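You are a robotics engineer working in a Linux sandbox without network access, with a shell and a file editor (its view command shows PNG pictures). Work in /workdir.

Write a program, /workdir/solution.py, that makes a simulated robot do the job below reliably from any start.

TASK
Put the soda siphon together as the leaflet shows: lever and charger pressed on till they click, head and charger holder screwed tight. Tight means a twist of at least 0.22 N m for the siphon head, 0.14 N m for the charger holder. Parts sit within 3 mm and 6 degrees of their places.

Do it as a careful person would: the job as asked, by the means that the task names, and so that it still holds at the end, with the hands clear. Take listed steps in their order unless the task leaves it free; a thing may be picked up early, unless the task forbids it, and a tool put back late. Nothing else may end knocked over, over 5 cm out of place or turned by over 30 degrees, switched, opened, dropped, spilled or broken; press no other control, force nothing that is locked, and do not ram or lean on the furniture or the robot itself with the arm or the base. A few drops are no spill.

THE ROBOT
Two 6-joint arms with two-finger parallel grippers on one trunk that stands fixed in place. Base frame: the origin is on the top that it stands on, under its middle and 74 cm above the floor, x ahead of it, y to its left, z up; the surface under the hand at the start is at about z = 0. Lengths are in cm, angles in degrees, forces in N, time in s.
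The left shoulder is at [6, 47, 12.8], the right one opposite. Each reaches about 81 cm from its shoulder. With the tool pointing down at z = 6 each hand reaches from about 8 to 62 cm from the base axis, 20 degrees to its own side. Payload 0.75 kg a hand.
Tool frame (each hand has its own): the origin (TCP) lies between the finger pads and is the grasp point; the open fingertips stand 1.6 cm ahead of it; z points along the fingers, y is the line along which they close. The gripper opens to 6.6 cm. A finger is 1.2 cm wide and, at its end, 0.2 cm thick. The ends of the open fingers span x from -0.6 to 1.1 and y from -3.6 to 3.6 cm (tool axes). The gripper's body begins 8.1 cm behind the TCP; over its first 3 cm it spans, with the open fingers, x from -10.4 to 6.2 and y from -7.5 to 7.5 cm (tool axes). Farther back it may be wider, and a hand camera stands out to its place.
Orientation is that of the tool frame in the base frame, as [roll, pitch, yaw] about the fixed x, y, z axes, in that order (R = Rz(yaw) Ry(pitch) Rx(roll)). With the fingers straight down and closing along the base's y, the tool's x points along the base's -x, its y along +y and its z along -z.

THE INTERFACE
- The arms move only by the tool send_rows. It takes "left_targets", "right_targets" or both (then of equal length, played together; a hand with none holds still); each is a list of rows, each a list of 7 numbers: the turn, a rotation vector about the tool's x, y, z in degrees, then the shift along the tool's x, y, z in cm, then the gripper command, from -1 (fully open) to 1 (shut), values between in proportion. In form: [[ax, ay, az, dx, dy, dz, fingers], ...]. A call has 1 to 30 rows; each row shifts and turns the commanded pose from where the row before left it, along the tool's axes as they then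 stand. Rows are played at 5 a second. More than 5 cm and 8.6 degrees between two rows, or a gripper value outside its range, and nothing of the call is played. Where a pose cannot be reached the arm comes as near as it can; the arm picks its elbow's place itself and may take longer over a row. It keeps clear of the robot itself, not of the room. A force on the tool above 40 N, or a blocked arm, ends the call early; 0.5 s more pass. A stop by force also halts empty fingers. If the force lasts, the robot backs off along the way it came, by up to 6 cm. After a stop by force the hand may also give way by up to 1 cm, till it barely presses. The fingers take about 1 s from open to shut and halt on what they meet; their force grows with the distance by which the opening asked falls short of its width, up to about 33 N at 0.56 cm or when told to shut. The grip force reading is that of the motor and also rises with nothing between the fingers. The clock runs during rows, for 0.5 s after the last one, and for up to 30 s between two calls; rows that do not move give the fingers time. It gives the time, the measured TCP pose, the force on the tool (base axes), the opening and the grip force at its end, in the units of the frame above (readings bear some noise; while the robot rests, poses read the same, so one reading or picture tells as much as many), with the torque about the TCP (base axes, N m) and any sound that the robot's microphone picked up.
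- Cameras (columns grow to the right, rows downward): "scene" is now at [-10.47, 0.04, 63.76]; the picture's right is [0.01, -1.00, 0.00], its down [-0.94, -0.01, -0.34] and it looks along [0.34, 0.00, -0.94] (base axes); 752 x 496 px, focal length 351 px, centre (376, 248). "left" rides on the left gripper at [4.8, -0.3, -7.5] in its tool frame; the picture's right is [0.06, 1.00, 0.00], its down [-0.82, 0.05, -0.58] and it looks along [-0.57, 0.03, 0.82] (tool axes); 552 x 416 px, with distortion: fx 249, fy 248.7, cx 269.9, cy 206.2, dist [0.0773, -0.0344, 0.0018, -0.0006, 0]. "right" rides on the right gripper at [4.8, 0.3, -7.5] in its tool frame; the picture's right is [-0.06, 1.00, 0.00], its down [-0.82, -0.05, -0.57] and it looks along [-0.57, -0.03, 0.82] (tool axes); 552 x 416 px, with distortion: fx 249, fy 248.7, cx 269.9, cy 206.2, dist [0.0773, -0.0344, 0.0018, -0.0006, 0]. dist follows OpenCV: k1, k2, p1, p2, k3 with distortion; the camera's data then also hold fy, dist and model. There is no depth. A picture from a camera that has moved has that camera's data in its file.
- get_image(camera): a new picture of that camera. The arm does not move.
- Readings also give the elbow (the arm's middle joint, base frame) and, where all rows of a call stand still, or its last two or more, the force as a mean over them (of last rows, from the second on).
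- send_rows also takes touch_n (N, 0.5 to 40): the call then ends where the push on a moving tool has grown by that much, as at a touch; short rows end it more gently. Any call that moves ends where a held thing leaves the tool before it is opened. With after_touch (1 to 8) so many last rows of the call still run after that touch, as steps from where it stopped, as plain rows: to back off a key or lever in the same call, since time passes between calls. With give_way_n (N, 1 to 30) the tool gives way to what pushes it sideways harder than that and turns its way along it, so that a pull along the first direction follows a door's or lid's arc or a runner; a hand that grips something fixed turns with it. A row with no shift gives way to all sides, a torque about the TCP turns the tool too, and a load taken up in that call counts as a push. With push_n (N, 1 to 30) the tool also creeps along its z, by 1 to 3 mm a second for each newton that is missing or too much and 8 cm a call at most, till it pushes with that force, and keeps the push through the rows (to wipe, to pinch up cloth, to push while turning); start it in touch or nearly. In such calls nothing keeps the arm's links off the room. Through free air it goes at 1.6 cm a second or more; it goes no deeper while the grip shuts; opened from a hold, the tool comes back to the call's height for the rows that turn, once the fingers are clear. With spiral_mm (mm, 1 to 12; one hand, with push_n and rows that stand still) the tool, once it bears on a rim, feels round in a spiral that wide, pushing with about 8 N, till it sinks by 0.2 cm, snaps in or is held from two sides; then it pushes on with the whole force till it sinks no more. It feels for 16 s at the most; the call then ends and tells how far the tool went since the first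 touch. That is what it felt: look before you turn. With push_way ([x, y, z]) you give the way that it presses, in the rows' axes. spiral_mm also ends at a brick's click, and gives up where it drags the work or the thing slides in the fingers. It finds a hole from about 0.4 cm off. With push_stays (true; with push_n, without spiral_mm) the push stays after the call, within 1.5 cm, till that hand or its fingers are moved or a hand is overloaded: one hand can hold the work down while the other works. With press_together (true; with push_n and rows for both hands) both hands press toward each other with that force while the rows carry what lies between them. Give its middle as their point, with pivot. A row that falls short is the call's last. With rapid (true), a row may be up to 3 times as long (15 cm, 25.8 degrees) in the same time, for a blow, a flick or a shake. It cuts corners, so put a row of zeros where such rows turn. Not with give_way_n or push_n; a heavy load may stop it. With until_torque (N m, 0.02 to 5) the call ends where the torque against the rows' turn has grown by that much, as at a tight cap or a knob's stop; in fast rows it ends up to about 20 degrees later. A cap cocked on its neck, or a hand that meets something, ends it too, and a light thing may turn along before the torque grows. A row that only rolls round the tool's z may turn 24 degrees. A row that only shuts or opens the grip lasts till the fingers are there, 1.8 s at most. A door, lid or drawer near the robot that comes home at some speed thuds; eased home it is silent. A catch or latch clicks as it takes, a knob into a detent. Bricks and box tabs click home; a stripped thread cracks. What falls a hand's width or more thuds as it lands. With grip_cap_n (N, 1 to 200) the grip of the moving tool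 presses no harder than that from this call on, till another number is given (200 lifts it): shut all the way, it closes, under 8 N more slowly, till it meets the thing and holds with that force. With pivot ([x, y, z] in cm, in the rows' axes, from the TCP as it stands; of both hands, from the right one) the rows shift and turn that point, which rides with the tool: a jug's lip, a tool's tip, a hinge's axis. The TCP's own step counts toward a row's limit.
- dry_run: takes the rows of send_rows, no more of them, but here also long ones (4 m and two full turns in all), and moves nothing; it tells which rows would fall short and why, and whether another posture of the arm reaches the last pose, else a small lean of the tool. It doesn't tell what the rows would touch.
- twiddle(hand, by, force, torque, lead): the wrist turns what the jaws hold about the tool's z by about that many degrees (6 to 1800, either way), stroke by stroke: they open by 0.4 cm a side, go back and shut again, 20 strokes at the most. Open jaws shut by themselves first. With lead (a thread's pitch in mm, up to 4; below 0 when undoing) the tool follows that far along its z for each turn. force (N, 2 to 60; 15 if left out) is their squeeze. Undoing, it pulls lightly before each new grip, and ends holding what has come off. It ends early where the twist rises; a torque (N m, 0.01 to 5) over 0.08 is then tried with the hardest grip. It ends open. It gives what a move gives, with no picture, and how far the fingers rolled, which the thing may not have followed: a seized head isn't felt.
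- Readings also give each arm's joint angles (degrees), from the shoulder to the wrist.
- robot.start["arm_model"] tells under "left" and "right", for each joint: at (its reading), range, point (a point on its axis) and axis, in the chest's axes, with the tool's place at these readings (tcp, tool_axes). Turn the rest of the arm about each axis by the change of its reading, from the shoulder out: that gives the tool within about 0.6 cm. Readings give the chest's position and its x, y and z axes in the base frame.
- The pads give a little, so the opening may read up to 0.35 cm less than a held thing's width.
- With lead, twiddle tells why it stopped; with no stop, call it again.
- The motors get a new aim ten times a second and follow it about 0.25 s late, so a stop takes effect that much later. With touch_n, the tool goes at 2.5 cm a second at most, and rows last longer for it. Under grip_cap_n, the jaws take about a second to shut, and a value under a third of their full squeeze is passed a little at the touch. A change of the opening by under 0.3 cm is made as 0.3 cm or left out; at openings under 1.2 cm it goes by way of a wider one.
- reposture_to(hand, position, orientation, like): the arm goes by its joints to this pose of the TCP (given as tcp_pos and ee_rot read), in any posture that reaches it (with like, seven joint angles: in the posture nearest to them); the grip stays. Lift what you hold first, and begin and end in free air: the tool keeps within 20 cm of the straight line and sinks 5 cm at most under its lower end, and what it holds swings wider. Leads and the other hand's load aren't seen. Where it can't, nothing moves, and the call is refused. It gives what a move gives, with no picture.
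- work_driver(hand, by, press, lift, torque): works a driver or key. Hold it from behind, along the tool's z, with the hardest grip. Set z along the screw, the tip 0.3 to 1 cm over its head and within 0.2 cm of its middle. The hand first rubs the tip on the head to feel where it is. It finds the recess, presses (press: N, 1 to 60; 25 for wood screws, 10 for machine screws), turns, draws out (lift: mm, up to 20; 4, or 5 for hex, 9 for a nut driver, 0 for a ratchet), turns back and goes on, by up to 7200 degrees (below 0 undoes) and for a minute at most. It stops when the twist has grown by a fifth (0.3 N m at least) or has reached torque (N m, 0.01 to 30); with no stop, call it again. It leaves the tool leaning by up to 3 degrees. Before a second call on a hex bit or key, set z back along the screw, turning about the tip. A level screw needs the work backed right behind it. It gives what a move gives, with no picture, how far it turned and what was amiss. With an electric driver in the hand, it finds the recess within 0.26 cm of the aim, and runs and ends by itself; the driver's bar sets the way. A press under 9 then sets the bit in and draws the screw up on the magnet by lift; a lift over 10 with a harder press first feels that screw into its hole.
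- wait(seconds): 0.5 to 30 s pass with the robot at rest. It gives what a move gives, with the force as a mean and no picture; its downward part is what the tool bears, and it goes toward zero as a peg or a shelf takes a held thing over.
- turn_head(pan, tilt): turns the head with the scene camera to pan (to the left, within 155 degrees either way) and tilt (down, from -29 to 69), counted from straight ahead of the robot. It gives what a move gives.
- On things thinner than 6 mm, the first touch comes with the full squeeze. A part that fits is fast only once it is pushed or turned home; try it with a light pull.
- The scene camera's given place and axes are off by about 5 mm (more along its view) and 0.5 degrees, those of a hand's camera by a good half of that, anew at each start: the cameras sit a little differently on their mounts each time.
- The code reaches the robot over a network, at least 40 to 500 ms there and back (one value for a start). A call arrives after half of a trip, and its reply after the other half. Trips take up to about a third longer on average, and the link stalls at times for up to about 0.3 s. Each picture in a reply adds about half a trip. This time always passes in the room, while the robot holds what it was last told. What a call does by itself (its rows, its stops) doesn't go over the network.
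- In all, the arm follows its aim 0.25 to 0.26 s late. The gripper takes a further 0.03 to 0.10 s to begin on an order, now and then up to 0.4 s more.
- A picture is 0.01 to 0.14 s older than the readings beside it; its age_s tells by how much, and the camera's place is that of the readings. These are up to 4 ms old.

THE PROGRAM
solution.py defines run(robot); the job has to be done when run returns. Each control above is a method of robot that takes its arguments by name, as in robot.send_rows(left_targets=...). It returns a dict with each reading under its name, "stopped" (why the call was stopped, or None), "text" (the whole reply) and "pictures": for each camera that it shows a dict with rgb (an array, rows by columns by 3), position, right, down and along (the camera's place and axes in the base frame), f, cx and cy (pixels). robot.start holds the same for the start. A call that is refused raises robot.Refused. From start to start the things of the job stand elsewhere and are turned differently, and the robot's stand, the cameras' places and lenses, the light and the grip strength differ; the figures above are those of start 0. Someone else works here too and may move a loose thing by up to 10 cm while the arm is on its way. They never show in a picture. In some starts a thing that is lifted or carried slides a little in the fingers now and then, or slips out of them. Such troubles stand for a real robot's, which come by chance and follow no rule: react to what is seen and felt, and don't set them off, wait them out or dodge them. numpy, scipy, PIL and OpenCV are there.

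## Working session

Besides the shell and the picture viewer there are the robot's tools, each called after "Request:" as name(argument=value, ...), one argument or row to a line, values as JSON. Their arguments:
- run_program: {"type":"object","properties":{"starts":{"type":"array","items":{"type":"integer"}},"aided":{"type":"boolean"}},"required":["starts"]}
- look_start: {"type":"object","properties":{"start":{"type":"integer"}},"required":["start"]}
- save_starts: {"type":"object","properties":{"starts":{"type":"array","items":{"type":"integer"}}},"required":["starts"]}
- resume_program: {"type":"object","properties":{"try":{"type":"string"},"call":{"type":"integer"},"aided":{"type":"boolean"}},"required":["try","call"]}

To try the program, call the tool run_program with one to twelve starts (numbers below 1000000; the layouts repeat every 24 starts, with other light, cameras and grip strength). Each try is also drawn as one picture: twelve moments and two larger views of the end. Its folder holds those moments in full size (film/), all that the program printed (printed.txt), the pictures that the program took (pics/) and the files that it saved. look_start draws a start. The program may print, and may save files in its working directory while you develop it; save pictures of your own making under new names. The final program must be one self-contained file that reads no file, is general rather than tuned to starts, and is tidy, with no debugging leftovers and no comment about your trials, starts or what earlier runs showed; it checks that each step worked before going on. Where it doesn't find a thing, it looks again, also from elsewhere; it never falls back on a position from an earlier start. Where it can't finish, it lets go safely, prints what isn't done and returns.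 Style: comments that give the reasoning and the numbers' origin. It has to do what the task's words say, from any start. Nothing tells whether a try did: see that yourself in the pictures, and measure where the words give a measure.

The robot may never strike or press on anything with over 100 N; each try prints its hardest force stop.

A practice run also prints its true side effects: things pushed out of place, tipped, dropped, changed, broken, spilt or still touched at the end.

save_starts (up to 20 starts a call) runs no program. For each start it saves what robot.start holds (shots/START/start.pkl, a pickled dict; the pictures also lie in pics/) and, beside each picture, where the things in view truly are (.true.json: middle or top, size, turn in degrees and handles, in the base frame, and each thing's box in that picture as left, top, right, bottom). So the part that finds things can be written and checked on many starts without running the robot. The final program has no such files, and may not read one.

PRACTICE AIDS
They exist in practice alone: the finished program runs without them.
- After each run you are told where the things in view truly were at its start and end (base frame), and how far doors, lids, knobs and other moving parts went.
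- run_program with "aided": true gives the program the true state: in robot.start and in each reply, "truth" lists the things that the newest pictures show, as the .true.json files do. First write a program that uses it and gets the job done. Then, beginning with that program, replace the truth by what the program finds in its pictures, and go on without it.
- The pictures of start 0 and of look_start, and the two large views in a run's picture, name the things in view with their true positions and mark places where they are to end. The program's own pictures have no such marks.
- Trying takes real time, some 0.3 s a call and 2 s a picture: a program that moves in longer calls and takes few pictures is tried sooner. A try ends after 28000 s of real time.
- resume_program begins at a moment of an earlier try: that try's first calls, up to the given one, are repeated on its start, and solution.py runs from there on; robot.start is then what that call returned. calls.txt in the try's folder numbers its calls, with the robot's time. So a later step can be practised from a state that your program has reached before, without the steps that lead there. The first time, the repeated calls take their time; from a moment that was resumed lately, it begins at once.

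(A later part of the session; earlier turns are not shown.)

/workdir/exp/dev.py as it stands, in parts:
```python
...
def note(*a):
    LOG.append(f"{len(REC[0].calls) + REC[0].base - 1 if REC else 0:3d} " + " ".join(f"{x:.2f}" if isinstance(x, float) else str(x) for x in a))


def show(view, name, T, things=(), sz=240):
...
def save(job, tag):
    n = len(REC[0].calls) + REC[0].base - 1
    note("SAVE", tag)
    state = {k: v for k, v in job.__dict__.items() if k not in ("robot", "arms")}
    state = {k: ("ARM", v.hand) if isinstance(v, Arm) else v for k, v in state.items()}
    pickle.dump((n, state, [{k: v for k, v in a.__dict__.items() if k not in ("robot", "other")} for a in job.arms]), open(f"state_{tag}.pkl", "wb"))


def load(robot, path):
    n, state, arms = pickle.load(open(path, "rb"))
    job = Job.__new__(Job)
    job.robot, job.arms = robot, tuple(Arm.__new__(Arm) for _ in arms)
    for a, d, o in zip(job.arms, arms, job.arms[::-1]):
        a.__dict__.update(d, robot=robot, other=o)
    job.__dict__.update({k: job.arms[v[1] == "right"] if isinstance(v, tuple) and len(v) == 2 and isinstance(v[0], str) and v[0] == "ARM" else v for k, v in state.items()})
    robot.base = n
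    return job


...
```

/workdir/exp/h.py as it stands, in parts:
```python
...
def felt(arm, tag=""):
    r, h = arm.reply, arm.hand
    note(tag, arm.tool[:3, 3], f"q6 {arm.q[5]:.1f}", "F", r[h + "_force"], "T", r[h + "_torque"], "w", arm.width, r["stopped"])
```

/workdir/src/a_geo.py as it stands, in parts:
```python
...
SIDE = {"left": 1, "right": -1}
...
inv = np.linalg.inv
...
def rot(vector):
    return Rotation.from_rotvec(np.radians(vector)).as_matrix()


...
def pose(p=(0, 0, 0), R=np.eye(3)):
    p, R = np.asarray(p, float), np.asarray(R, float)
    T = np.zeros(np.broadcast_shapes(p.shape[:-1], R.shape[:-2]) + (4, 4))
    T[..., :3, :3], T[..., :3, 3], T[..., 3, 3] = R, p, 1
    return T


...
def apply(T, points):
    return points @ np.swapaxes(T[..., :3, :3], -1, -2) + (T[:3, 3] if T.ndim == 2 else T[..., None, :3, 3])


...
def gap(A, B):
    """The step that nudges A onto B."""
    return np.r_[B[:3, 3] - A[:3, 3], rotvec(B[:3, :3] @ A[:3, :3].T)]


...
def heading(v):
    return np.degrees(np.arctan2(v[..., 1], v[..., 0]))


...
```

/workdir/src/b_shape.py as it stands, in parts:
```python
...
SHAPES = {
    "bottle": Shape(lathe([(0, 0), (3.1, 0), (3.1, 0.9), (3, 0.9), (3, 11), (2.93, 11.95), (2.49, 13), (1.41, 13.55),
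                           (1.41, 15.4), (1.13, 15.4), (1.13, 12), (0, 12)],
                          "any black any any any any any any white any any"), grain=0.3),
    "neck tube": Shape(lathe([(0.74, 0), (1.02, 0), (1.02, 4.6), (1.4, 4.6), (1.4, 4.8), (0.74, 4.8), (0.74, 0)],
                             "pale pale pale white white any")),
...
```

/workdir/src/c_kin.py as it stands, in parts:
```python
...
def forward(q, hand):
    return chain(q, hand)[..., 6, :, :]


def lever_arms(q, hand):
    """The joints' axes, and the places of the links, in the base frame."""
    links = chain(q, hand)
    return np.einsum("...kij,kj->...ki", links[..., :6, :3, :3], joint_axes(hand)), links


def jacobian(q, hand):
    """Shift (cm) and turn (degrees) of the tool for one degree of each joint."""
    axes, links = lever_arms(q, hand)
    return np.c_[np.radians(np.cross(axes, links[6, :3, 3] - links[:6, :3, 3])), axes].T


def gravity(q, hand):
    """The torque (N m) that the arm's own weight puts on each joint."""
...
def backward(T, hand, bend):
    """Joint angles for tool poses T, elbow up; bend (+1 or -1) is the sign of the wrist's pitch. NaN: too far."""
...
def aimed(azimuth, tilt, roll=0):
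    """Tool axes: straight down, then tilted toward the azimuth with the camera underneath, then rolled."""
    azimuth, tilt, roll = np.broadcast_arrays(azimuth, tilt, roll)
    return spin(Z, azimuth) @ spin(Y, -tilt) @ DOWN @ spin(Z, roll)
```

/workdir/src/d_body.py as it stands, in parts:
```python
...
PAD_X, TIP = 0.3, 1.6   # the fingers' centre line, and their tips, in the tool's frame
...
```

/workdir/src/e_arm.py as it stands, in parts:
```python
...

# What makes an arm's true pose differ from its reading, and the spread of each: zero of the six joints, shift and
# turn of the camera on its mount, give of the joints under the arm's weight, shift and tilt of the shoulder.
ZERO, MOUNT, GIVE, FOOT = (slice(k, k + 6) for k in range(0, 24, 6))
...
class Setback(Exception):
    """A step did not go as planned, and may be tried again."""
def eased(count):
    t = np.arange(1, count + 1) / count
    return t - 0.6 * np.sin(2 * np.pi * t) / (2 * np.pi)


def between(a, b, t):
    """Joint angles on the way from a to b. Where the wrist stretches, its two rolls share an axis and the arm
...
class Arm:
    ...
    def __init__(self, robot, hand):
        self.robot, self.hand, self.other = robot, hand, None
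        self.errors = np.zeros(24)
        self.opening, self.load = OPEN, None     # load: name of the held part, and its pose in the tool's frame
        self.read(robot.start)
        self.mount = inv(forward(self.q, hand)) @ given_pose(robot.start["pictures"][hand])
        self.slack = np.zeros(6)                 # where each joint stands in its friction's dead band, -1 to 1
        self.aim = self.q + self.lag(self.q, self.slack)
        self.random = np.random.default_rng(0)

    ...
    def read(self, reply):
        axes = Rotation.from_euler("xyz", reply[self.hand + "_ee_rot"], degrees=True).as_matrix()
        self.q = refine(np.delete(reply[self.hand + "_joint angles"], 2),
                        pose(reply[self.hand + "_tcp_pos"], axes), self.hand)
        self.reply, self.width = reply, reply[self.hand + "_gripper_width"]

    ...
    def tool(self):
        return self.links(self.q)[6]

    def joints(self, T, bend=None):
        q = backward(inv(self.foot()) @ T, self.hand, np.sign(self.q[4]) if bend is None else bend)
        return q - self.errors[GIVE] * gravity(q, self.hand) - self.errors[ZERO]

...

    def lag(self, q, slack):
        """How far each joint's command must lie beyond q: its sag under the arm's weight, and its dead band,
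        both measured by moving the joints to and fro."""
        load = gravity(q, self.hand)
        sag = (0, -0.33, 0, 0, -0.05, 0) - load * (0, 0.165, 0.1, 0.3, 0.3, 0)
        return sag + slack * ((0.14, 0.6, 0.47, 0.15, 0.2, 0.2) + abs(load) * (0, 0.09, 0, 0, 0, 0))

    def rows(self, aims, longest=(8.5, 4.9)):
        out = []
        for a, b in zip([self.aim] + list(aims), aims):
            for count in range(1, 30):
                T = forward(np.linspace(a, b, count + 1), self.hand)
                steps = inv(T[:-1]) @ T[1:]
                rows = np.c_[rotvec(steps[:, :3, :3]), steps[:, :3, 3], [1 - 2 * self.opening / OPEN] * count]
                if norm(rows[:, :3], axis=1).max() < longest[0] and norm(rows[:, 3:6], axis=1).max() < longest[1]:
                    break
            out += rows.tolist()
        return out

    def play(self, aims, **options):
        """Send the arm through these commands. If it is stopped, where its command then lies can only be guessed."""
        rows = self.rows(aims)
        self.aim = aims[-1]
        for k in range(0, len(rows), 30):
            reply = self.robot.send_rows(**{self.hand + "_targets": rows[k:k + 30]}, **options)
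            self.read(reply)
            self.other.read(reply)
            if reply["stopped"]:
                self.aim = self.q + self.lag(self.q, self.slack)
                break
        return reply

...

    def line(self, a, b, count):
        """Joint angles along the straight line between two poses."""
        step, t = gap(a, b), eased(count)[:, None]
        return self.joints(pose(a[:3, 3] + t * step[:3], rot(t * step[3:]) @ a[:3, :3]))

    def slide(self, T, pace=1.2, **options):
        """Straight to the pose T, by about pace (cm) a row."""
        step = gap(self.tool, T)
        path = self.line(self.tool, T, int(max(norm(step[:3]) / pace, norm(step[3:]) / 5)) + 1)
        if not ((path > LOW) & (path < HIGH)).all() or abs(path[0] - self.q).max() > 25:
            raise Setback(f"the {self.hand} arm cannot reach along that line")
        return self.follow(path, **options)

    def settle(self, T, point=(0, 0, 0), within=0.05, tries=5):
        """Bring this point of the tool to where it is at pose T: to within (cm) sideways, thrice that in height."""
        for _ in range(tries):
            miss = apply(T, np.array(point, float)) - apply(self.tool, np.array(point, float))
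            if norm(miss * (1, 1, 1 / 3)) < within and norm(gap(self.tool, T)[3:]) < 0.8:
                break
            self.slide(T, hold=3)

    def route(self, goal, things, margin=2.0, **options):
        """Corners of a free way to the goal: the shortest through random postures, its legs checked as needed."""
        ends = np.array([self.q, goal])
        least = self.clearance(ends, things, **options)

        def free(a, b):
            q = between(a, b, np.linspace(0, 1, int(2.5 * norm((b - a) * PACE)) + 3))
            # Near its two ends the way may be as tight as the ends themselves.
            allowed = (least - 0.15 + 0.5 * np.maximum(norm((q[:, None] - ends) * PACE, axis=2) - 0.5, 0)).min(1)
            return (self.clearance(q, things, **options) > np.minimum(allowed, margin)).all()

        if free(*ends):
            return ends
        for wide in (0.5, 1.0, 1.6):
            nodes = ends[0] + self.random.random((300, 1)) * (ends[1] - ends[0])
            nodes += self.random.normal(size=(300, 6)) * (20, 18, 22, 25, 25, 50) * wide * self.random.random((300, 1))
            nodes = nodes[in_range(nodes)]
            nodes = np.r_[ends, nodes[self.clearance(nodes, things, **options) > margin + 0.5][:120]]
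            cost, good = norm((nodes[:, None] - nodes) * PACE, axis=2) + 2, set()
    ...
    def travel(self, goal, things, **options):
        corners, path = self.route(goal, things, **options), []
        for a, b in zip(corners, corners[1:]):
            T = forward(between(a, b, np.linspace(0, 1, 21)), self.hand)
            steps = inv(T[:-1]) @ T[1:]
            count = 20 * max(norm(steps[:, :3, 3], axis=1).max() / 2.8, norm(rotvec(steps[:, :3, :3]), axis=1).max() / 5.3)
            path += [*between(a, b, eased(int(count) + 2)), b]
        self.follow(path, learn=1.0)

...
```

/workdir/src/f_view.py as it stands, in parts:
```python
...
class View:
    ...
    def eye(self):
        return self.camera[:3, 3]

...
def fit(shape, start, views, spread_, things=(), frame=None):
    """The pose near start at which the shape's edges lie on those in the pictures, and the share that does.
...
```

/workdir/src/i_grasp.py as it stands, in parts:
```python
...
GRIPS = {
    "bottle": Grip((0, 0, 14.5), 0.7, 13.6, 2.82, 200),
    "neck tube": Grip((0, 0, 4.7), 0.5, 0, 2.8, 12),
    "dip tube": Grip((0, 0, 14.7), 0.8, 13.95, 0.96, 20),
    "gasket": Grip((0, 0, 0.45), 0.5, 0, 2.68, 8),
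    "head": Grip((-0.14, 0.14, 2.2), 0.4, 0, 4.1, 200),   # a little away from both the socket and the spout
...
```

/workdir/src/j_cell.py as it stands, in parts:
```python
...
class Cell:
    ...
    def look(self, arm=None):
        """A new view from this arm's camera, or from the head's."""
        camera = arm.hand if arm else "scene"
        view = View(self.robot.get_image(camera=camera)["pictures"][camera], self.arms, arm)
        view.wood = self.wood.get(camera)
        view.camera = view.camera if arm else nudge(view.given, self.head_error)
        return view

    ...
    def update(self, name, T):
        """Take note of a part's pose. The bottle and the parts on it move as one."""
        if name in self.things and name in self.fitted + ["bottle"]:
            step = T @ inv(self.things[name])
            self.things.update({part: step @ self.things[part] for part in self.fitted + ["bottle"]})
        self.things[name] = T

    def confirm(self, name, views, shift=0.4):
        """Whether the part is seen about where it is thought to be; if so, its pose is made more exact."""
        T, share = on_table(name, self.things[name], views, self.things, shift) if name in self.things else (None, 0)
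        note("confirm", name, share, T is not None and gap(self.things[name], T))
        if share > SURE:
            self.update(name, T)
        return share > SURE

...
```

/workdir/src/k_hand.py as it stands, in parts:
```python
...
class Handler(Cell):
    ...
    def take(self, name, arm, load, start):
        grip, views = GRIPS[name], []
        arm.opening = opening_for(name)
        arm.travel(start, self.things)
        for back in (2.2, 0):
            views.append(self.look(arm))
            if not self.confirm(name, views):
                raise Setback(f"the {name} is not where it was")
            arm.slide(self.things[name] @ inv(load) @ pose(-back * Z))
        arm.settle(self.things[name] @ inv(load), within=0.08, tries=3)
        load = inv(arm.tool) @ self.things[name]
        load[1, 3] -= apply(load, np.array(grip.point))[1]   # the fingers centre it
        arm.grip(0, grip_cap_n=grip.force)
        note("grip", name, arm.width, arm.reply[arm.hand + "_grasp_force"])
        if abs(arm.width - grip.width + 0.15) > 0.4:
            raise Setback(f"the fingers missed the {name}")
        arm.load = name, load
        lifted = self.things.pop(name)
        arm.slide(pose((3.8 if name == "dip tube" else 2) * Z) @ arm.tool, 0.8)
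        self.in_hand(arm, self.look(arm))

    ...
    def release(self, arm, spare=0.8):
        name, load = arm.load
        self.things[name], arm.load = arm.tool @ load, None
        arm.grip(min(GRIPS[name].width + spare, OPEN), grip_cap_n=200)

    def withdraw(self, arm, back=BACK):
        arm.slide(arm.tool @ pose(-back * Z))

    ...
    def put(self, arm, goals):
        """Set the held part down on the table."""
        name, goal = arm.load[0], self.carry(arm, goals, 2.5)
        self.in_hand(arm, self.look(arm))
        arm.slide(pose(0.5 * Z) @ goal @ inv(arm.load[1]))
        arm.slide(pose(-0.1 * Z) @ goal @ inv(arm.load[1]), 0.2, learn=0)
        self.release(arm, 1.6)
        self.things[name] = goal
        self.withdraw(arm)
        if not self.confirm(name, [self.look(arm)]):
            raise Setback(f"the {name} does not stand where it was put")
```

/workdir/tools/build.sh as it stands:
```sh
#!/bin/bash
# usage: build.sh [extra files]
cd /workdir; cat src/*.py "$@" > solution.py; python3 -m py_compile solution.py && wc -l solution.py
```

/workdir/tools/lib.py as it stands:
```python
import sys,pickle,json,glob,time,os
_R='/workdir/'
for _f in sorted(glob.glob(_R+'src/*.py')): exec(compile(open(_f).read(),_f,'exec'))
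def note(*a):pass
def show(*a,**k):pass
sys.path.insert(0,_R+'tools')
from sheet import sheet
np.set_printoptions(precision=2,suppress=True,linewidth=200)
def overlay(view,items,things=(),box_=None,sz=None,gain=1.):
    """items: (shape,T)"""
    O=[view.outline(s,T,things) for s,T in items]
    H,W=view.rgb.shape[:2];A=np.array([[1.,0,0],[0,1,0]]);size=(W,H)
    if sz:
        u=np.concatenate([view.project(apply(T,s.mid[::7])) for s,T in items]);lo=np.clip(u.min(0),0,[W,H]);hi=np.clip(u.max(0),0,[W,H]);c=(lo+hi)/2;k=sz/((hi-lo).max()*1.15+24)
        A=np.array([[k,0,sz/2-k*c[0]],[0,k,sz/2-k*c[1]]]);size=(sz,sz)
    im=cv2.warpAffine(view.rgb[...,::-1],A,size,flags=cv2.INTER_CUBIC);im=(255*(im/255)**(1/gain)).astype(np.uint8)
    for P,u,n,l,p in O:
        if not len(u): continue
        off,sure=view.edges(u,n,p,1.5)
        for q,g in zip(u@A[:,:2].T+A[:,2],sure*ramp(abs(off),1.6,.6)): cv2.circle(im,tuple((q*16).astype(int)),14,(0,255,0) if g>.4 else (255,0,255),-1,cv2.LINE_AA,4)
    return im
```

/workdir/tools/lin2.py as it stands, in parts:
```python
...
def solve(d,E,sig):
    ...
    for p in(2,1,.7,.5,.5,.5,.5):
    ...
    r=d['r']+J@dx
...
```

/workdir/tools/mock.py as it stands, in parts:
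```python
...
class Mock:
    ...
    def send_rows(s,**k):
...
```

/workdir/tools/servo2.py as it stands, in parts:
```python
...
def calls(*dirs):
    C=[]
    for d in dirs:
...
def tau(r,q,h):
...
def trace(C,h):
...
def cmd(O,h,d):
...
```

View /workdir/view/a.png

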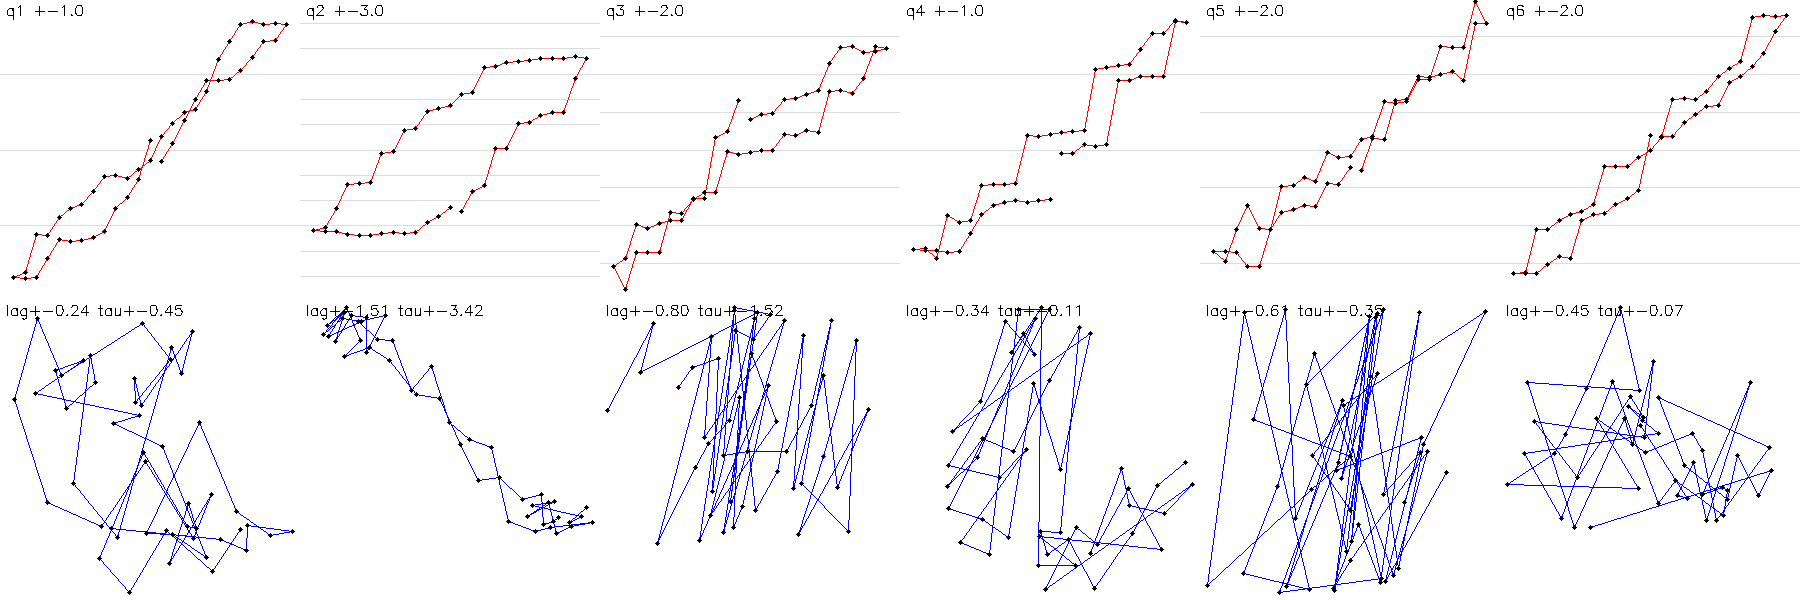

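```bash
cd /workdir && cat > /tmp/c.py <<'EOF'
import sys;sys.path.insert(0,'/workdir/tools')
from servo2 import *
base,out=pickle.load(open('runs/016_start5/stair.pkl','rb'))
A=[o for o in out if o[0]=='all']
for p,o in list(zip(A,A[1:]))[:34]:
    print('%.2f'%o[1][5],o[2]-p[2],'tau',tau(o[3],o[2],'right')[[1,2,4]],'cart',gap(forward(base+o[1],'right'),forward(o[2],'right')))
print(gap(forward(base+A[0][1],'right'),forward(base+A[1][1],'right')))
EOF
python3 /tmp/c.py
```

```text
0.30 [ 0.12  0.4  -0.41 -0.    0.42 -0.  ] tau [-1.74  1.35 -0.32] cart [ 0.16 -0.31 -0.49 -1.26 -0.05  0.28]
0.45 [ 0.15  0.1  -0.08  0.06 -0.01  0.18] tau [-1.59  0.83  0.03] cart [ 0.11 -0.28 -0.42 -1.06 -0.11  0.34]
0.60 [ 0.14  0.74 -0.81 -0.01  0.52  0.1 ] tau [-1.32  1.46 -0.05] cart [ 0.11 -0.14 -0.51 -1.3  -0.15  0.41]
0.75 [ 0.13 -0.    0.    0.01  0.01  0.11] tau [-1.23 -0.55  0.33] cart [ 0.08 -0.16 -0.4  -1.1  -0.25  0.5 ]
0.90 [ 0.    0.5  -0.28  0.43  0.3   0.01] tau [-1.6   1.4  -0.34] cart [ 0.03 -0.13 -0.57 -1.33  0.15  0.6 ]
1.05 [ 0.    0.01 -0.01  0.   -0.    0.3 ] tau [-1.25  0.32  0.18] cart [ 0.11 -0.17 -0.45 -1.11  0.03  0.38]
1.20 [ 0.06  0.14 -0.03  0.03  0.03  0.09] tau [-2.01  0.07 -0.29] cart [ 0.14 -0.18 -0.44 -1.03 -0.03  0.43]
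1.35 [ 0.09  0.06 -0.08  0.    0.04  0.13] tau [-1.84 -0.19  0.01] cart [ 0.16 -0.19 -0.34 -0.85 -0.14  0.46]
1.50 [ 0.11  0.    0.06 -0.   -0.12  0.17] tau [-1.74 -0.99  0.34] cart [ 0.16 -0.18 -0.26 -0.59 -0.27  0.49]
1.65 [ 0.    0.67 -0.45  0.37  0.76  0.3 ] tau [-1.86  1.21  0.11] cart [ 0.1  -0.24 -0.49 -1.27  0.15  0.26]
1.80 [ 0.11  0.38 -0.11 -0.01 -0.01  0.2 ] tau [-1.94  0.13 -0.31] cart [ 0.12 -0.18 -0.64 -1.32  0.07  0.24]
1.65 [ 0.01  0.05 -0.3   0.01  0.29 -0.01] tau [-1.72  1.38 -0.35] cart [ 0.02 -0.15 -0.65 -1.56  0.2   0.16]
1.50 [-0.   -0.04  0.49 -0.08 -0.6   0.01] tau [ 0.05 -0.87  0.34] cart [-0.02 -0.05 -0.98 -1.63  0.2   0.1 ]
1.35 [ 0.02  0.   -0.01 -0.   -0.01 -0.03] tau [ 0.26  1.03 -0.15] cart [-0.12 -0.01 -1.1  -1.82  0.31  0.07]
1.20 [-0.02 -0.01  0.01 -0.1   0.01 -0.57] tau [ 0.67  0.3  -0.01] cart [-0.15  0.02 -1.2  -2.08  0.33  0.54]
1.05 [-0.11 -0.04  0.52 -0.1  -0.43 -0.1 ] tau [ 2.   -0.7   0.19] cart [-0.1   0.02 -1.55 -2.36  0.36  0.46]
0.90 [-0.12 -0.01 -0.01 -0.01  0.   -0.11] tau [ 1.43  0.56 -0.07] cart [-0.09  0.04 -1.65 -2.54  0.46  0.38]
0.75 [-0.21 -0.02  0.19 -0.02 -0.3  -0.2 ] tau [ 2.62 -0.82  0.33] cart [ 0.01  0.09 -1.84 -2.63  0.54  0.3 ]
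0.60 [-0.12 -0.07  0.1  -0.01 -0.02 -0.11] tau [ 2.64 -0.6  -0.25] cart [ 0.03  0.08 -1.95 -2.84  0.66  0.22]
0.45 [-0.02 -0.02 -0.   -0.41  0.02  0.01] tau [3.08 0.69 0.16] cart [ 0.09  0.09 -2.03 -3.11  0.38  0.05]
0.30 [-0.07 -0.51  0.54 -0.   -0.46 -0.02] tau [ 3.22 -0.96  0.34] cart [ 0.06  0.05 -2.   -2.89  0.41 -0.05]
0.15 [-0.09 -0.03 -0.05 -0.01 -0.04 -0.49] tau [ 2.34  1.49 -0.22] cart [ 0.06  0.1  -2.06 -3.01  0.5   0.28]
0.00 [-0.16 -0.22  0.04 -0.01 -0.23 -0.18] tau [ 3.18 -0.64  0.33] cart [ 0.12  0.15 -2.01 -2.82  0.53  0.24]
-0.15 [-0.06 -0.07  0.02 -0.01 -0.02 -0.08] tau [ 3.23 -0.23 -0.03] cart [ 0.09  0.18 -2.08 -2.96  0.62  0.19]
-0.30 [-0.06 -0.06  0.    0.01  0.07 -0.12] tau [ 2.6   1.21 -0.34] cart [ 0.05  0.18 -2.14 -3.17  0.75  0.17]
-0.45 [ 0.02 -0.32  0.21 -0.32 -0.39  0.01] tau [ 3.3  -0.41  0.12] cart [ 0.07  0.24 -2.09 -2.94  0.46  0.09]
-0.60 [-0.   -0.04 -0.02 -0.    0.05 -0.  ] tau [ 2.99  0.79 -0.17] cart [-0.02  0.26 -2.16 -3.13  0.58  0.01]
-0.75 [-0.1  -0.43  0.07 -0.01 -0.11 -0.5 ] tau [ 3.42 -0.4   0.34] cart [-0.02  0.25 -1.95 -2.91  0.6   0.34]
-0.90 [-0.08 -0.04 -0.03 -0.01 -0.01 -0.09] tau [2.71 0.43 0.07] cart [-0.03  0.28 -2.01 -3.03  0.71  0.27]
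-1.05 [-0.03 -0.56  0.54 -0.23 -0.57 -0.04] tau [ 3.07 -0.9  -0.02] cart [-0.02  0.27 -1.92 -2.7   0.48  0.22]
-1.20 [-0.06 -0.03  0.01 -0.01  0.02 -0.08] tau [ 3.15 -0.07 -0.1 ] cart [-0.05  0.3  -2.02 -2.9   0.59  0.17]
-1.35 [-0.12 -0.02 -0.03  0.05  0.3  -0.12] tau [ 2.77  1.16 -0.33] cart [-0.07  0.23 -2.1  -3.32  0.81  0.07]
-1.50 [ 0.   -0.47  0.2  -0.28 -0.31  0.  ] tau [ 3.41 -0.87  0.34] cart [-0.06  0.24 -1.91 -3.    0.55 -0.02]
-1.65 [-0.25 -0.37  0.42  0.06 -0.43 -0.56] tau [ 2.62 -0.36 -0.34] cart [ 0.03  0.22 -1.93 -2.86  0.64  0.26]
[-0.08  0.04 -0.11 -0.19  0.12 -0.07]
```

```bash
cd /workdir && cat > /tmp/d.py <<'EOF'
import sys;sys.path.insert(0,'/workdir/tools')
from servo2 import *
sets=[(('013_start5','014_start5','015_start5'),'right'),(('013_start5','014_start5'),'left'),(('013_start0',),'right'),(('013_start0',),'left')]+[((f'012_start{s}',),h) for s in (1,2,3,4,6,7,8,9,15,18) for h in SIDE]
S=[]
for dirs,h in sets:
    O=trace(calls(*dirs),h);prev=O[0]['q']*0;K=[]
    for o in O:
        o['dq']=o['q']-prev;prev=o['q']
        a=backward(o['P'][-1],h,o['bend']);b=backward(o['P'][max(-len(o['P']),-o['still']-5)],h,o['bend'])
        o['dir']=np.where((abs(o['dq'])>.8)&(np.sign(a-b+1e-9*o['dq'])==np.sign(o['dq'])),np.sign(o['dq']),0)
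        if o['still']>=2 and not(h=='right' and o['i']>173 and len(dirs)>1): K.append(o)
    S.append((h,K,*[np.array([o[k] for o in K]) for k in('q','tau','g','dir')]))
def lags(x): return [np.nan_to_num(cmd(K,h,x[18+6*i:24+6*i])-q) for i,(h,K,q,t,g,d) in enumerate(S)]
t,g,d,q=[np.concatenate([s[k] for s in S]) for k in (3,4,5,2)]
def res(x): return np.concatenate(lags(x))-t*x[:6]-g*x[6:12]-x[12:18]*[0,1,1,0,1,0]
x=np.zeros(18+6*len(S))
for it in range(3):
    r=res(x).ravel();J=np.array([(res(x+1e-4*e).ravel()-r)/1e-4 for e in np.eye(len(x))]).T;w=1/(1+(r/.4)**2) if it else r*0+1
    x=x-np.linalg.solve(J.T@(J*w[:,None])+1e-2*np.eye(len(x)),J.T@(w*r)+1e-2*x)
np.set_printoptions(precision=3)
print('c',x[:6],'sag',x[6:12],'off',x[12:18],'rms',res(x).std(0),len(t));print(x[18:].reshape(-1,6)[:8])
L=np.concatenate(lags(x))
for j in range(6):
    k=d[:,j]!=0;A=np.c_[np.ones(k.sum()),g[k,j],d[k,j],d[k,j]*abs(g[k,j])]
    if j in(0,5): A=A[:,[0,2]]
    c=np.linalg.lstsq(A,L[k,j],rcond=None)[0];print(j+1,k.sum(),'off,sag,band,band*g',c,'rms %.2f'%(A@c-L[k,j]).std(),'g',g[:,j].min().round(2),g[:,j].max().round(2), 'tau', np.linalg.lstsq(A,t[k,j],rcond=None)[0])
EOF
python3 /tmp/d.py
```

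```text
c [-0.441 -0.434 -0.256 -0.358 -0.611 -2.306] sag [ 0.    -0.141 -0.133 -1.102 -0.318 -1.233] off [ 0.    -0.083  0.219  0.    -0.067  0.   ] rms [0.177 0.178 0.228 0.139 0.196 0.256] 446
[[ 0.306  0.301  0.655  1.011 -0.896 -0.012]
 [ 0.358 -0.344  0.559 -0.909 -0.85   0.061]
 [ 0.276  0.521  0.522  0.962 -0.788 -0.008]
 [ 0.273 -0.251  0.623 -0.888 -0.801 -0.015]
 [ 0.416 -0.155  0.129 -0.234 -0.783  0.019]
 [ 0.363  0.035 -0.187 -0.005 -0.737 -0.059]
 [ 0.195 -0.136  0.192 -0.293 -0.504 -0.005]
 [ 0.388  0.002 -0.115 -0.05  -0.862 -0.047]]
1 353 off,sag,band,band*g [-0.005  0.119] rms 0.18 g 0.0 0.0 tau [ 0.012 -0.2  ]
2 372 off,sag,band,band*g [-0.214 -0.177  0.468  0.098] rms 0.17 g -0.05 8.91 tau [ 0.32   0.08  -1.025 -0.242]
3 388 off,sag,band,band*g [ 0.095 -0.11   0.361  0.019] rms 0.22 g 1.16 3.81 tau [ 0.461 -0.071 -1.153 -0.14 ]
4 196 off,sag,band,band*g [-0.015 -1.12   0.083 -0.183] rms 0.16 g -0.23 0.52 tau [ 0.006  0.01  -0.07  -0.088]
5 340 off,sag,band,band*g [-0.052 -0.434  0.2   -0.041] rms 0.21 g -0.07 0.61 tau [-0.023  0.087 -0.275 -0.182]
6 369 off,sag,band,band*g [0.026 0.169] rms 0.23 g -0.02 0.02 tau [-0.001 -0.024]
```

```bash
cd /workdir && python3 - <<'EOF'
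s=open('src/e_arm.py').read()
a=s.index("    def lag(self, q, slack):");b=s.index("    def rows(self")
s=s[:a]+'''    def lag(self, q, slack=0):
        """How far each joint's command must lie beyond q: by its sag under the arm's weight, and by the share slack
        (-1 to 1) of its friction's dead band. Both were measured by moving the joints to and fro."""
        load = gravity(q, self.hand)
        sag = (0, -0.2, 0.1, 0, -0.05, 0) - load * (0, 0.177, 0.11, 0.8, 0.43, 0)
        return sag + slack * ((0.12, 0.47, 0.4, 0.08, 0.19, 0.17) + abs(load) * (0, 0.098, 0, 0, 0, 0))

    def felt_aim(self):
        """The arm does not tell its command, but the motors' effort shows how far off that lies."""
        axes, links = lever_arms(self.q, self.hand)
        force = self.reply.get(self.hand + "_mean force", self.reply[self.hand + "_force"])
        effort = np.cross(axes, links[4, :3, 3] - links[:6, :3, 3]) @ force / 100 + axes @ self.reply[self.hand + "_torque"]
        return self.q + self.lag(self.q) + (0, 0.3, 0, 0, 0, 0) - COMPLIANCE * effort

'''+s[b:]
a=s.index("    def play(self");b=s.index("    def line(self")
s=s[:a]+'''    def play(self, aims, hold=2, free=False, **options):
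        """Send the arm through these commands, and give it hold rows to come to rest. In free air (free), the
        running mean that tells where its command lies gets one more value; a stop begins that mean anew."""
        rows = self.rows(list(aims) + [aims[-1]] * hold)
        self.aim = aims[-1]
        for k in range(0, len(rows), 30):
            reply = self.robot.send_rows(**{self.hand + "_targets": rows[k:k + 30]}, **options)
            self.read(reply)
            self.other.read(reply)
            if reply["stopped"]:
                self.aim, self.readings = self.felt_aim(), 1
                if not set(options) & {"until_torque", "touch_n"}:
                    raise Setback(f"the {self.hand} arm was stopped: {reply['stopped']}")
                return
        if free:
            self.readings = min(self.readings + 1, 5)
            self.aim = self.aim + (self.felt_aim() - self.aim) / self.readings

    def follow(self, path, **options):
        """Move through these joint angles, a row each, with the commands led by the joints' lag."""
        aims, last, sag = [], self.q, self.lag(self.q)
        slack = np.clip((self.aim - last - sag) / (self.lag(last, 1) - sag), -1, 1)
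        for q in path:
            slack, last = np.clip(slack + (q - last) / 0.15, -1, 1), q
            aims.append(q + self.lag(q, slack))
        self.play(aims, **options)

    def pushing(self, force):
        """The command at which the tool pushes with this force (N, base axes) where it now is."""
        lead = COMPLIANCE * (force @ np.degrees(jacobian(self.q, self.hand)[:3])) / 100
        return self.q + lead + self.lag(self.q, np.clip(lead / 0.3, -1, 1))

    def push(self, force, rows=1, **options):
        self.play(np.linspace(self.aim, self.pushing(force), rows + 1)[1:], **options)

'''+s[b:]
a=s.index("        return self.follow(path, **options)");b=s.index("    def route(self")
s=s[:a]+'''        self.follow(path, **options)

    def creep(self, T, way, point=(0, 0, 0), step=0.25, lead=0.9):
        """Go on along way, in which the arm has just moved, until this point of the tool is where it is at pose T, or
        something holds it back by lead; tell how far is left. The command's turn is coarse (some 0.4 degrees), so
        only its place is changed, by small steps, each of which also takes back what the last one strayed."""
        point, behind = np.array(point, float), 0.0
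        miss = apply(T, point) - apply(self.tool, point)
        while miss @ way > 0.07 and behind < lead:
            ahead = min(miss @ way, step)
            shift = ahead * way + np.clip(0.8 * (miss - (miss @ way) * way), -0.2, 0.2)
            # The base joint moves the tool sideways alone, so its dead band has to be crossed on purpose.
            swing = jacobian(self.q, self.hand)[:3, 0]
            turn_ = shift @ swing / (swing @ swing)
            if abs(turn_) > 0.04:
                shift += swing * np.clip(0.1 * np.sign(turn_) - (self.aim - self.q)[0], *sorted((0, 0.2 * np.sign(turn_))))
            self.play([backward(pose(shift) @ forward(self.aim, self.hand), self.hand, np.sign(self.aim[4]))])
            before, miss = miss, apply(T, point) - apply(self.tool, point)
            behind = max(0.0, behind + max(ahead, 0.15) - (before - miss) @ way - 0.08)
            note("   creep", miss, behind, gap(self.tool, T)[3:])
        return miss @ way

    def approach(self, T, way, last=0.5, **options):
        """Along way to the pose T: quickly, then the last stretch (cm) with care."""
        self.slide(pose(-last * way) @ T, 0.8)
        return self.creep(T, way, **options)

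'''+s[b:]
a=s.index("        self.follow(path, learn=1.0)")
s=s[:a]+'''        self.follow(path, free=True)

    def grip(self, opening, **options):
        self.opening = opening
        self.play([self.aim], hold=3, **options)
'''
s=s.replace('''        self.slack = np.zeros(6)                 # where each joint stands in its friction's dead band, -1 to 1
        self.aim = self.q + self.lag(self.q, self.slack)
''','''        self.aim, self.readings = self.felt_aim(), 1   # the command, and from how many readings that is known
''')
s=s.replace('''
# What makes an arm's''','''COMPLIANCE = np.array([0.44, 0.43, 0.26, 0.6, 0.6, 5.5])   # degrees that a joint gives under 1 N m, as measured

# What makes an arm's''')
open('src/e_arm.py','w').write(s)

s=open('src/k_hand.py').read()
s=s.replace('''        for back in (2.2, 0):
            views.append(self.look(arm))
            if not self.confirm(name, views):
                raise Setback(f"the {name} is not where it was")
            arm.slide(self.things[name] @ inv(load) @ pose(-back * Z))
        arm.settle(self.things[name] @ inv(load), within=0.08, tries=3)
''','''        for back in (2.2, 0.6):
            views.append(self.look(arm))
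            if not self.confirm(name, views):
                raise Setback(f"the {name} is not where it was")
            arm.slide(self.things[name] @ inv(load) @ pose(-back * Z), free=True)
        arm.creep(self.things[name] @ inv(load), arm.tool[:3, 2])
''')
s=s.replace('''        arm.slide(pose(0.5 * Z) @ goal @ inv(arm.load[1]))
        arm.slide(pose(-0.1 * Z) @ goal @ inv(arm.load[1]), 0.2, learn=0)
''','''        arm.approach(pose(-0.1 * Z) @ goal @ inv(arm.load[1]), -Z, 0.7, lead=0.3)
''')
s=s.replace('''        arm.grip(min(GRIPS[name].width + spare''','''        arm.push(0 * Z, hold=0)
        arm.grip(min(GRIPS[name].width + spare''')
open('src/k_hand.py','w').write(s)
s=open('exp/dev.py').read()
s=s.replace("a.__dict__.update(d, robot=robot, other=o)","a.__dict__.update({'readings': 1, **d}, robot=robot, other=o)")
open('exp/dev.py','w').write(s)
EOF
cat > exp/m3.py <<'EOF'

def main(robot):
    job = load(robot, "/workdir/runs/014_start5/state_on.pkl")
    left, arm = job.arms
    name = "head"
    arm.aim = arm.felt_aim()
    job.release(arm, 1.2)
    job.withdraw(arm, 4)
    T = pose(job.things[name][:3, 3], rot(heading(job.things[name][:3, 0]) * Z))
    for stroke in range(9):
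        tools = T @ pose((0, 0, 1.7), aimed(np.array([135.0, -45]), 0)) @ pose(-TIP * Z)
        q = arm.joints(tools, 1)
        k = q[:, 5].argmin() if q[:, 5].min() > -168 else q[:, 5].argmax()
        ld = inv(tools[k]) @ T
        up = arm.joints(pose(4.0 * Z) @ tools[k], 1)
        arm.follow(between(arm.q, up, eased(int(abs(up - arm.q).max() / 6) + 2)), free=True)
        view = job.look(arm)
        T2, share = fit(SHAPES[name], T, [view], (0.15, 0.15, 0.15, 1, 1, 8))
        note("seen", share, gap(T, T2), T2[:3, 3], T2[:3, 2], heading(T2[:3, 0]))
        show(view, name, T2)
        T = pose(T2[:3, 3], rot(heading(T2[:3, 0]) * Z))
        if arm.approach(T @ inv(ld), -Z, 0.8) > 0.2:
            break
        arm.grip(0, grip_cap_n=200)
        felt(arm, "gripped")
        start, turned, done = arm.tool, 0, False
        most = 168 - arm.q[5]
        most = min(most, 180 * round(most / 180 + 0.2))
        arm.push(-3 * Z, hold=0)
        while turned < most - 1:
            step = min(30, most - turned)
            arm.play(arm.aim + np.outer(np.arange(1, 7) / 6, [0, 0, 0, 0, 0, step]), until_torque=0.15)
            turned += step
            felt(arm, f"turned {turned:.0f}")
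            if arm.reply["stopped"] or abs(arm.reply["right_torque"][2]) > 0.2:
                done = True
                break
        T = pose(T[:2, 3].tolist() + [(arm.tool @ inv(start) @ T)[2, 3]], rot(heading((arm.tool @ inv(start) @ T)[:3, 0]) * Z))
        job.things[name] = T
        if done:
            break
        arm.push(0 * Z, hold=0)
        arm.grip(5.3)
        arm.slide(pose(4 * Z) @ arm.tool)
    save(job, "tight")
    print(arm.reply["stopped"])
EOF
tools/build.sh exp/dev.py exp/h.py exp/m3.py
```

```text
1583 solution.py
```

Request:
resume_program(
  try="014_start5",
  call=179,
)

```text
start 5: the program ran to its end; ended at 652 s after 143 calls; force stops 0; side effects: siphon bottle is still touched; siphon head is still touched; picture: runs/017_start5/film.png
truly, at the start (base frame, cm): soda siphon bottle middle [16.9, 3.2, 7.7], turned -120.0 degrees; neck tube middle [3.2, 24.8, 2.4], turned 27.0 degrees; dip tube middle [14.2, 25.0, 8.2], turned -98.0 degrees; gasket middle [3.6, 19.0, 0.4], turned -81.0 degrees; siphon head middle [12.6, -17.3, 2.8], turned -172.0 degrees; siphon lever middle [4.9, -31.0, 0.9], turned 4.0 degrees; soda charger middle [8.3, -7.4, 0.9], turned 52.0 degrees; charger holder middle [-2.5, -22.6, 1.4], turned 94.0 degrees; leaflet middle [38.1, -4.0, 13.3], turned -87.0 degrees; drying block middle [14.2, 25.0, 1.5], turned -98.0 degrees; leaflet middle [60.1, 1.0, 13.3], turned 90.0 degrees
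truly, at the end (base frame, cm): soda siphon bottle middle [16.9, 3.1, 7.7], turned -122.0 degrees; siphon head middle [18.8, 1.9, 17.0], turned 24.0 degrees; siphon lever middle [4.9, -31.0, 0.9], turned 4.0 degrees; soda charger middle [8.3, -7.4, 0.9], turned 52.0 degrees; charger holder middle [-2.5, -22.6, 1.4], turned 94.0 degrees; leaflet middle [38.1, -4.0, 13.3], turned -87.0 degrees; drying block middle [14.2, 25.0, 1.5], turned -98.0 degrees
stopped in row 5 (right hand): the torque grew by the amount asked; the commanded pose is now the measured one
```

```bash
cd /workdir && cat runs/017_start5/log.txt | cut -c1-150
```

```text
184 seen 0.83 [-0.03 -0.01 -0.07 -0.31  0.13  0.01] [17.37  3.19 14.84] [0.   0.01 1.  ] 134.45
186    creep [ 0.18  0.   -1.18] 0.19 [-0.84  0.23  0.02]
187    creep [ 0.09 -0.02 -1.03] 0.21 [-0.94  0.25 -0.01]
188    creep [-0.   -0.   -0.71] 0.06 [-0.86  0.21  0.01]
189    creep [-0.    0.03 -0.33] 0.00 [-0.69  0.19  0.03]
190    creep [-0.03 -0.01 -0.15] 0.00 [-0.79  0.21  0.05]
191    creep [-0.03 -0.05 -0.1 ] 0.02 [-0.94  0.23  0.06]
192    creep [-0.05  0.    0.12] 0.00 [-0.78  0.21  0.08]
193 gripped [17.41  3.16 18.03] q6 -13.2 F [3.8, 20.1, 2.4] T [-0.05, 0.07, -0.02] w 3.91 None
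195 turned 30 [17.42  3.15 18.01] q6 16.1 F [-3.5, -17.9, -0.7] T [0.27, -0.42, 0.06] w 3.91 None
196 turned 60 [17.45  3.14 17.97] q6 46.5 F [1.3, 10.9, 12.8] T [-0.34, 0.01, 0.11] w 3.91 None
197 turned 90 [17.45  3.12 17.98] q6 76.2 F [-0.3, -1.7, 7.7] T [-0.32, -0.35, 0.05] w 3.91 None
198 turned 120 [17.43  3.09 17.96] q6 106.3 F [2.6, 12.7, 15.6] T [-0.71, 0.09, 0.07] w 3.91 None
199 turned 150 [17.43  3.08 17.95] q6 136.3 F [-2.5, -18.0, 0.4] T [0.16, -0.05, 0.13] w 3.91 None
200 turned 180 [17.4   3.07 17.93] q6 166.2 F [-1.8, -10.6, 4.0] T [-0.17, -0.01, 0.11] w 3.91 None
206 seen 0.78 [ 0.04 -0.   -0.    0.24 -0.47 -0.51] [17.41  3.18 14.73] [-0.01 -0.    1.  ] -45.39
208    creep [ 0.04  0.05 -1.02] 0.04 [-0.62  0.1  -0.19]
209    creep [-0.01 -0.01 -0.87] 0.07 [-0.8   0.13 -0.15]
210    creep [ 0.02  0.05 -0.37] 0.00 [-0.51  0.08 -0.14]
211    creep [-0.04  0.   -0.23] 0.03 [-0.62  0.08 -0.1 ]
212    creep [-0.04  0.    0.07] 0.00 [-0.59  0.07  0.02]
213 gripped [17.34  3.18 17.98] q6 -13.1 F [4.0, 22.8, 3.7] T [-0.25, 0.06, -0.1] w 3.94 None
215 turned 30 [17.44  3.15 17.95] q6 16.3 F [-1.4, -7.9, 2.9] T [0.29, -0.26, 0.11] w 3.94 None
216 turned 60 [17.54  3.11 17.91] q6 46.3 F [1.1, 0.8, 9.7] T [-0.27, -0.17, 0.07] w 3.94 None
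217 turned 90 [17.53  3.06 17.88] q6 76.3 F [3.5, 14.1, 18.2] T [-0.66, 0.08, 0.02] w 3.91 None
218 turned 120 [17.5   3.01 17.86] q6 106.5 F [2.7, 8.1, 13.7] T [-0.4, 0.31, 0.1] w 3.91 None
219 turned 150 [17.45  2.98 17.84] q6 136.2 F [-0.9, -10.3, 4.5] T [0.29, 0.11, 0.11] w 3.91 None
220 turned 180 [17.39  2.97 17.84] q6 166.3 F [-0.9, -9.5, 4.8] T [0.28, 0.02, 0.12] w 3.91 None
226 seen 0.83 [-0.05 -0.01  0.07 -0.19  0.23 -2.64] [17.36  3.17 14.67] [0. 0. 1.] 132.50
228    creep [ 0.02  0.08 -0.81] 0.00 [-0.03 -0.06  0.17]
229    creep [ 0.03  0.02 -0.62] 0.00 [-0.18 -0.05  0.14]
230    creep [ 0.01 -0.01 -0.39] 0.00 [-0.21 -0.01  0.2 ]
231    creep [ 0.02 -0.02 -0.2 ] 0.00 [-0.25 -0.    0.16]
232    creep [ 0.01 -0.04  0.01] 0.00 [-0.25 -0.    0.18]
233 gripped [17.36  3.2  17.98] q6 -11.1 F [-0.7, -1.5, -1.4] T [0.35, -0.05, 0.03] w 3.94 None
235 turned 30 [17.41  3.16 17.96] q6 18.2 F [-2.5, -7.7, 5.6] T [0.2, -0.31, 0.12] w 3.94 None
236 turned 60 [17.44  3.14 17.93] q6 48.3 F [0.0, -0.5, 9.0] T [0.07, 0.18, 0.09] w 3.94 None
237 turned 90 [17.45  3.11 17.92] q6 78.6 F [-1.9, -5.6, 5.3] T [0.6, 0.04, 0.15] w 3.94 None
238 turned 120 [17.43  3.1  17.87] q6 108.4 F [0.9, 8.5, 14.0] T [-0.24, 0.15, 0.09] w 3.94 None
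239 turned 150 [17.42  3.08 17.85] q6 138.5 F [-1.9, -11.0, 2.4] T [0.43, -0.02, 0.13] w 3.94 None
240 turned 179 [17.38  3.08 17.83] q6 167.7 F [-0.8, -8.4, 6.6] T [0.09, -0.03, 0.11] w 3.94 None
246 seen 0.73 [ 0.04  0.02  0.05  0.3  -0.49 -0.31] [17.4   3.19 14.57] [-0.01 -0.01  1.  ] -46.64
248    creep [-0.    0.14 -1.12] 0.20 [-0.22  0.11 -0.13]
249    creep [-0.02  0.06 -1.13] 0.39 [-0.49  0.15 -0.12]
250    creep [-0.06 -0.06 -1.08] 0.50 [-0.86  0.24 -0.1 ]
251    creep [-0.05 -0.03 -0.63] 0.23 [-0.61  0.2  -0.09]
252    creep [-0.02  0.   -0.24] 0.00 [-0.41  0.13 -0.03]
253    creep [-0.04 -0.04 -0.06] 0.00 [-0.53  0.15 -0.01]
254 gripped [17.36  3.25 17.77] q6 -12.1 F [-1.1, 0.9, -1.1] T [0.33, -0.06, 0.03] w 3.94 None
256 turned 30 [17.49  3.18 17.76] q6 17.2 F [-2.6, -16.5, 1.0] T [0.25, -0.28, 0.09] w 3.94 None
257 turned 60 [17.58  3.1  17.73] q6 47.2 F [-0.2, 1.6, 9.3] T [-0.04, -0.16, 0.05] w 3.91 None
258 turned 90 [17.59  3.04 17.7 ] q6 77.5 F [3.1, 7.8, 15.6] T [-0.77, -0.02, 0.03] w 3.91 None
259 turned 120 [17.55  3.01 17.67] q6 107.2 F [2.6, 11.6, 16.3] T [-0.22, -0.09, 0.09] w 3.91 None
260 turned 150 [17.51  2.96 17.66] q6 137.5 F [2.0, 6.9, 14.2] T [-0.28, 0.13, 0.07] w 3.91 None
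261 turned 180 [17.39  2.94 17.65] q6 167.6 F [0.1, -2.3, 9.6] T [-0.07, 0.07, 0.09] w 3.91 None
267 seen 0.83 [-0.02  0.01  0.01 -0.01  0.1  -1.76] [17.38  3.2  14.46] [0. 0. 1.] 131.81
269    creep [-0.11  0.07 -1.13] 0.15 [-0.41  0.03  0.08]
270    creep [-0.15  0.01 -0.97] 0.16 [-0.57  0.09  0.06]
271    creep [-0.08 -0.01 -0.66] 0.02 [-0.49  0.08  0.19]
272    creep [ 0.01  0.03 -0.31] 0.00 [-0.26  0.01  0.21]
273    creep [ 0.06 -0.01 -0.07] 0.00 [-0.29  0.02  0.24]
274    creep [0.06 0.   0.09] 0.00 [-0.3   0.02  0.26]
275 gripped [17.37  3.17 17.69] q6 -10.3 F [1.8, 9.8, -0.5] T [0.13, -0.02, 0.02] w 3.91 None
277 turned 30 [17.39  3.15 17.64] q6 19.2 F [-3.0, -15.4, 0.6] T [0.71, 0.09, 0.11] w 3.91 None
278 turned 60 [17.41  3.1  17.62] q6 49.3 F [1.3, 3.8, 8.0] T [0.19, 0.11, 0.13] w 3.91 None
279 turned 90 [17.45  3.07 17.59] q6 79.3 F [1.9, 5.7, 11.0] T [-0.14, 0.19, 0.07] w 3.91 None
280 turned 120 [17.44  3.06 17.56] q6 109.4 F [-2.9, -18.2, -0.2] T [0.77, -0.14, 0.14] w 3.91 None
281 turned 150 [17.41  3.02 17.55] q6 139.2 F [0.0, -4.1, 5.7] T [0.1, 0.21, 0.07] w 3.91 None
282 turned 178 [17.38  3.04 17.54] q6 167.4 F [0.6, -0.4, 8.4] T [-0.07, 0.2, 0.1] w 3.91 None
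288 seen 0.76 [ 0.04 -0.01  0.04  0.24 -0.56 -0.54] [17.42  3.19 14.35] [-0.01 -0.    1.  ] -46.48
290    creep [ 0.02  0.26 -1.18] 0.20 [-0.36 -0.07  0.13]
291    creep [-0.01  0.21 -1.24] 0.42 [-0.56  0.05  0.14]
292    creep [ 0.03  0.08 -1.31] 0.66 [-0.92  0.12  0.1 ]
293    creep [-0.02 -0.05 -1.32] 0.85 [-1.29  0.21  0.09]
294    creep [-0.04 -0.14 -1.12] 0.82 [-1.49  0.24  0.17]
295    creep [-0.02 -0.17 -0.66] 0.53 [-1.39  0.22  0.13]
296    creep [-0.   -0.05  0.06] 0.00 [-0.81  0.1   0.15]
297 gripped [17.34  3.22 17.47] q6 -11.9 F [2.6, 14.3, 3.3] T [-0.24, 0.11, -0.07] w 3.94 None
299 turned 30 [17.45  3.13 17.48] q6 17.7 F [1.4, 3.9, 11.1] T [-0.19, -0.11, 0.06] w 3.94 None
300 turned 60 [17.54  3.05 17.44] q6 47.7 F [-0.5, -5.9, 6.3] T [-0.05, -0.12, 0.13] w 3.94 None
301 turned 90 [17.58  3.   17.42] q6 77.7 F [-1.1, -13.9, 2.2] T [0.07, -0.2, 0.11] w 3.94 None
302 turned 120 [17.56  2.95 17.39] q6 107.7 F [-1.7, -17.0, 3.4] T [0.03, -0.11, 0.07] w 3.94 None
303 turned 150 [17.49  2.94 17.36] q6 137.9 F [-1.7, -16.5, 3.0] T [0.25, 0.16, 0.13] w 3.94 None
304 turned 180 [17.36  2.94 17.35] q6 167.9 F [-2.4, -20.8, 0.1] T [0.48, 0.07, 0.09] w 3.91 None
310 seen 0.82 [-0.06 -0.    0.01 -0.04  0.31 -2.52] [17.37  3.19 14.24] [0.01 0.   1.  ] 131.14
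312    creep [ 0.03  0.03 -0.89] 0.10 [-0.26  0.   -0.1 ]
313    creep [ 0.02 -0.02 -0.89] 0.28 [-0.44  0.03 -0.09]
314    creep [ 0.03  0.01 -0.57] 0.12 [-0.3   0.   -0.08]
315    creep [ 0.04  0.02 -0.14] 0.00 [-0.19 -0.02 -0.01]
316    creep [0.05 0.02 0.04] 0.00 [-0.15 -0.03 -0.01]
317 gripped [17.35  3.15 17.52] q6 -9.7 F [4.5, 22.4, 4.2] T [-0.24, 0.1, 0.0] w 3.94 None
319 turned 30 [17.41  3.11 17.5 ] q6 19.7 F [-1.6, -7.7, 5.6] T [0.24, -0.29, 0.11] w 3.94 None
320 turned 60 [17.42  3.09 17.48] q6 49.7 F [0.0, -0.6, 9.9] T [0.01, 0.17, 0.1] w 3.94 None
321 turned 90 [17.43  3.07 17.46] q6 80.0 F [0.0, 4.4, 11.5] T [-0.15, 0.19, 0.11] w 3.94 None
322 turned 120 [17.42  3.06 17.45] q6 96.5 F [2.2, 18.9, 11.5] T [-0.33, 0.15, -0.44] w 3.98 stopped in row 5 (right hand): the torque grew by the amo
322 SAVE tight
```

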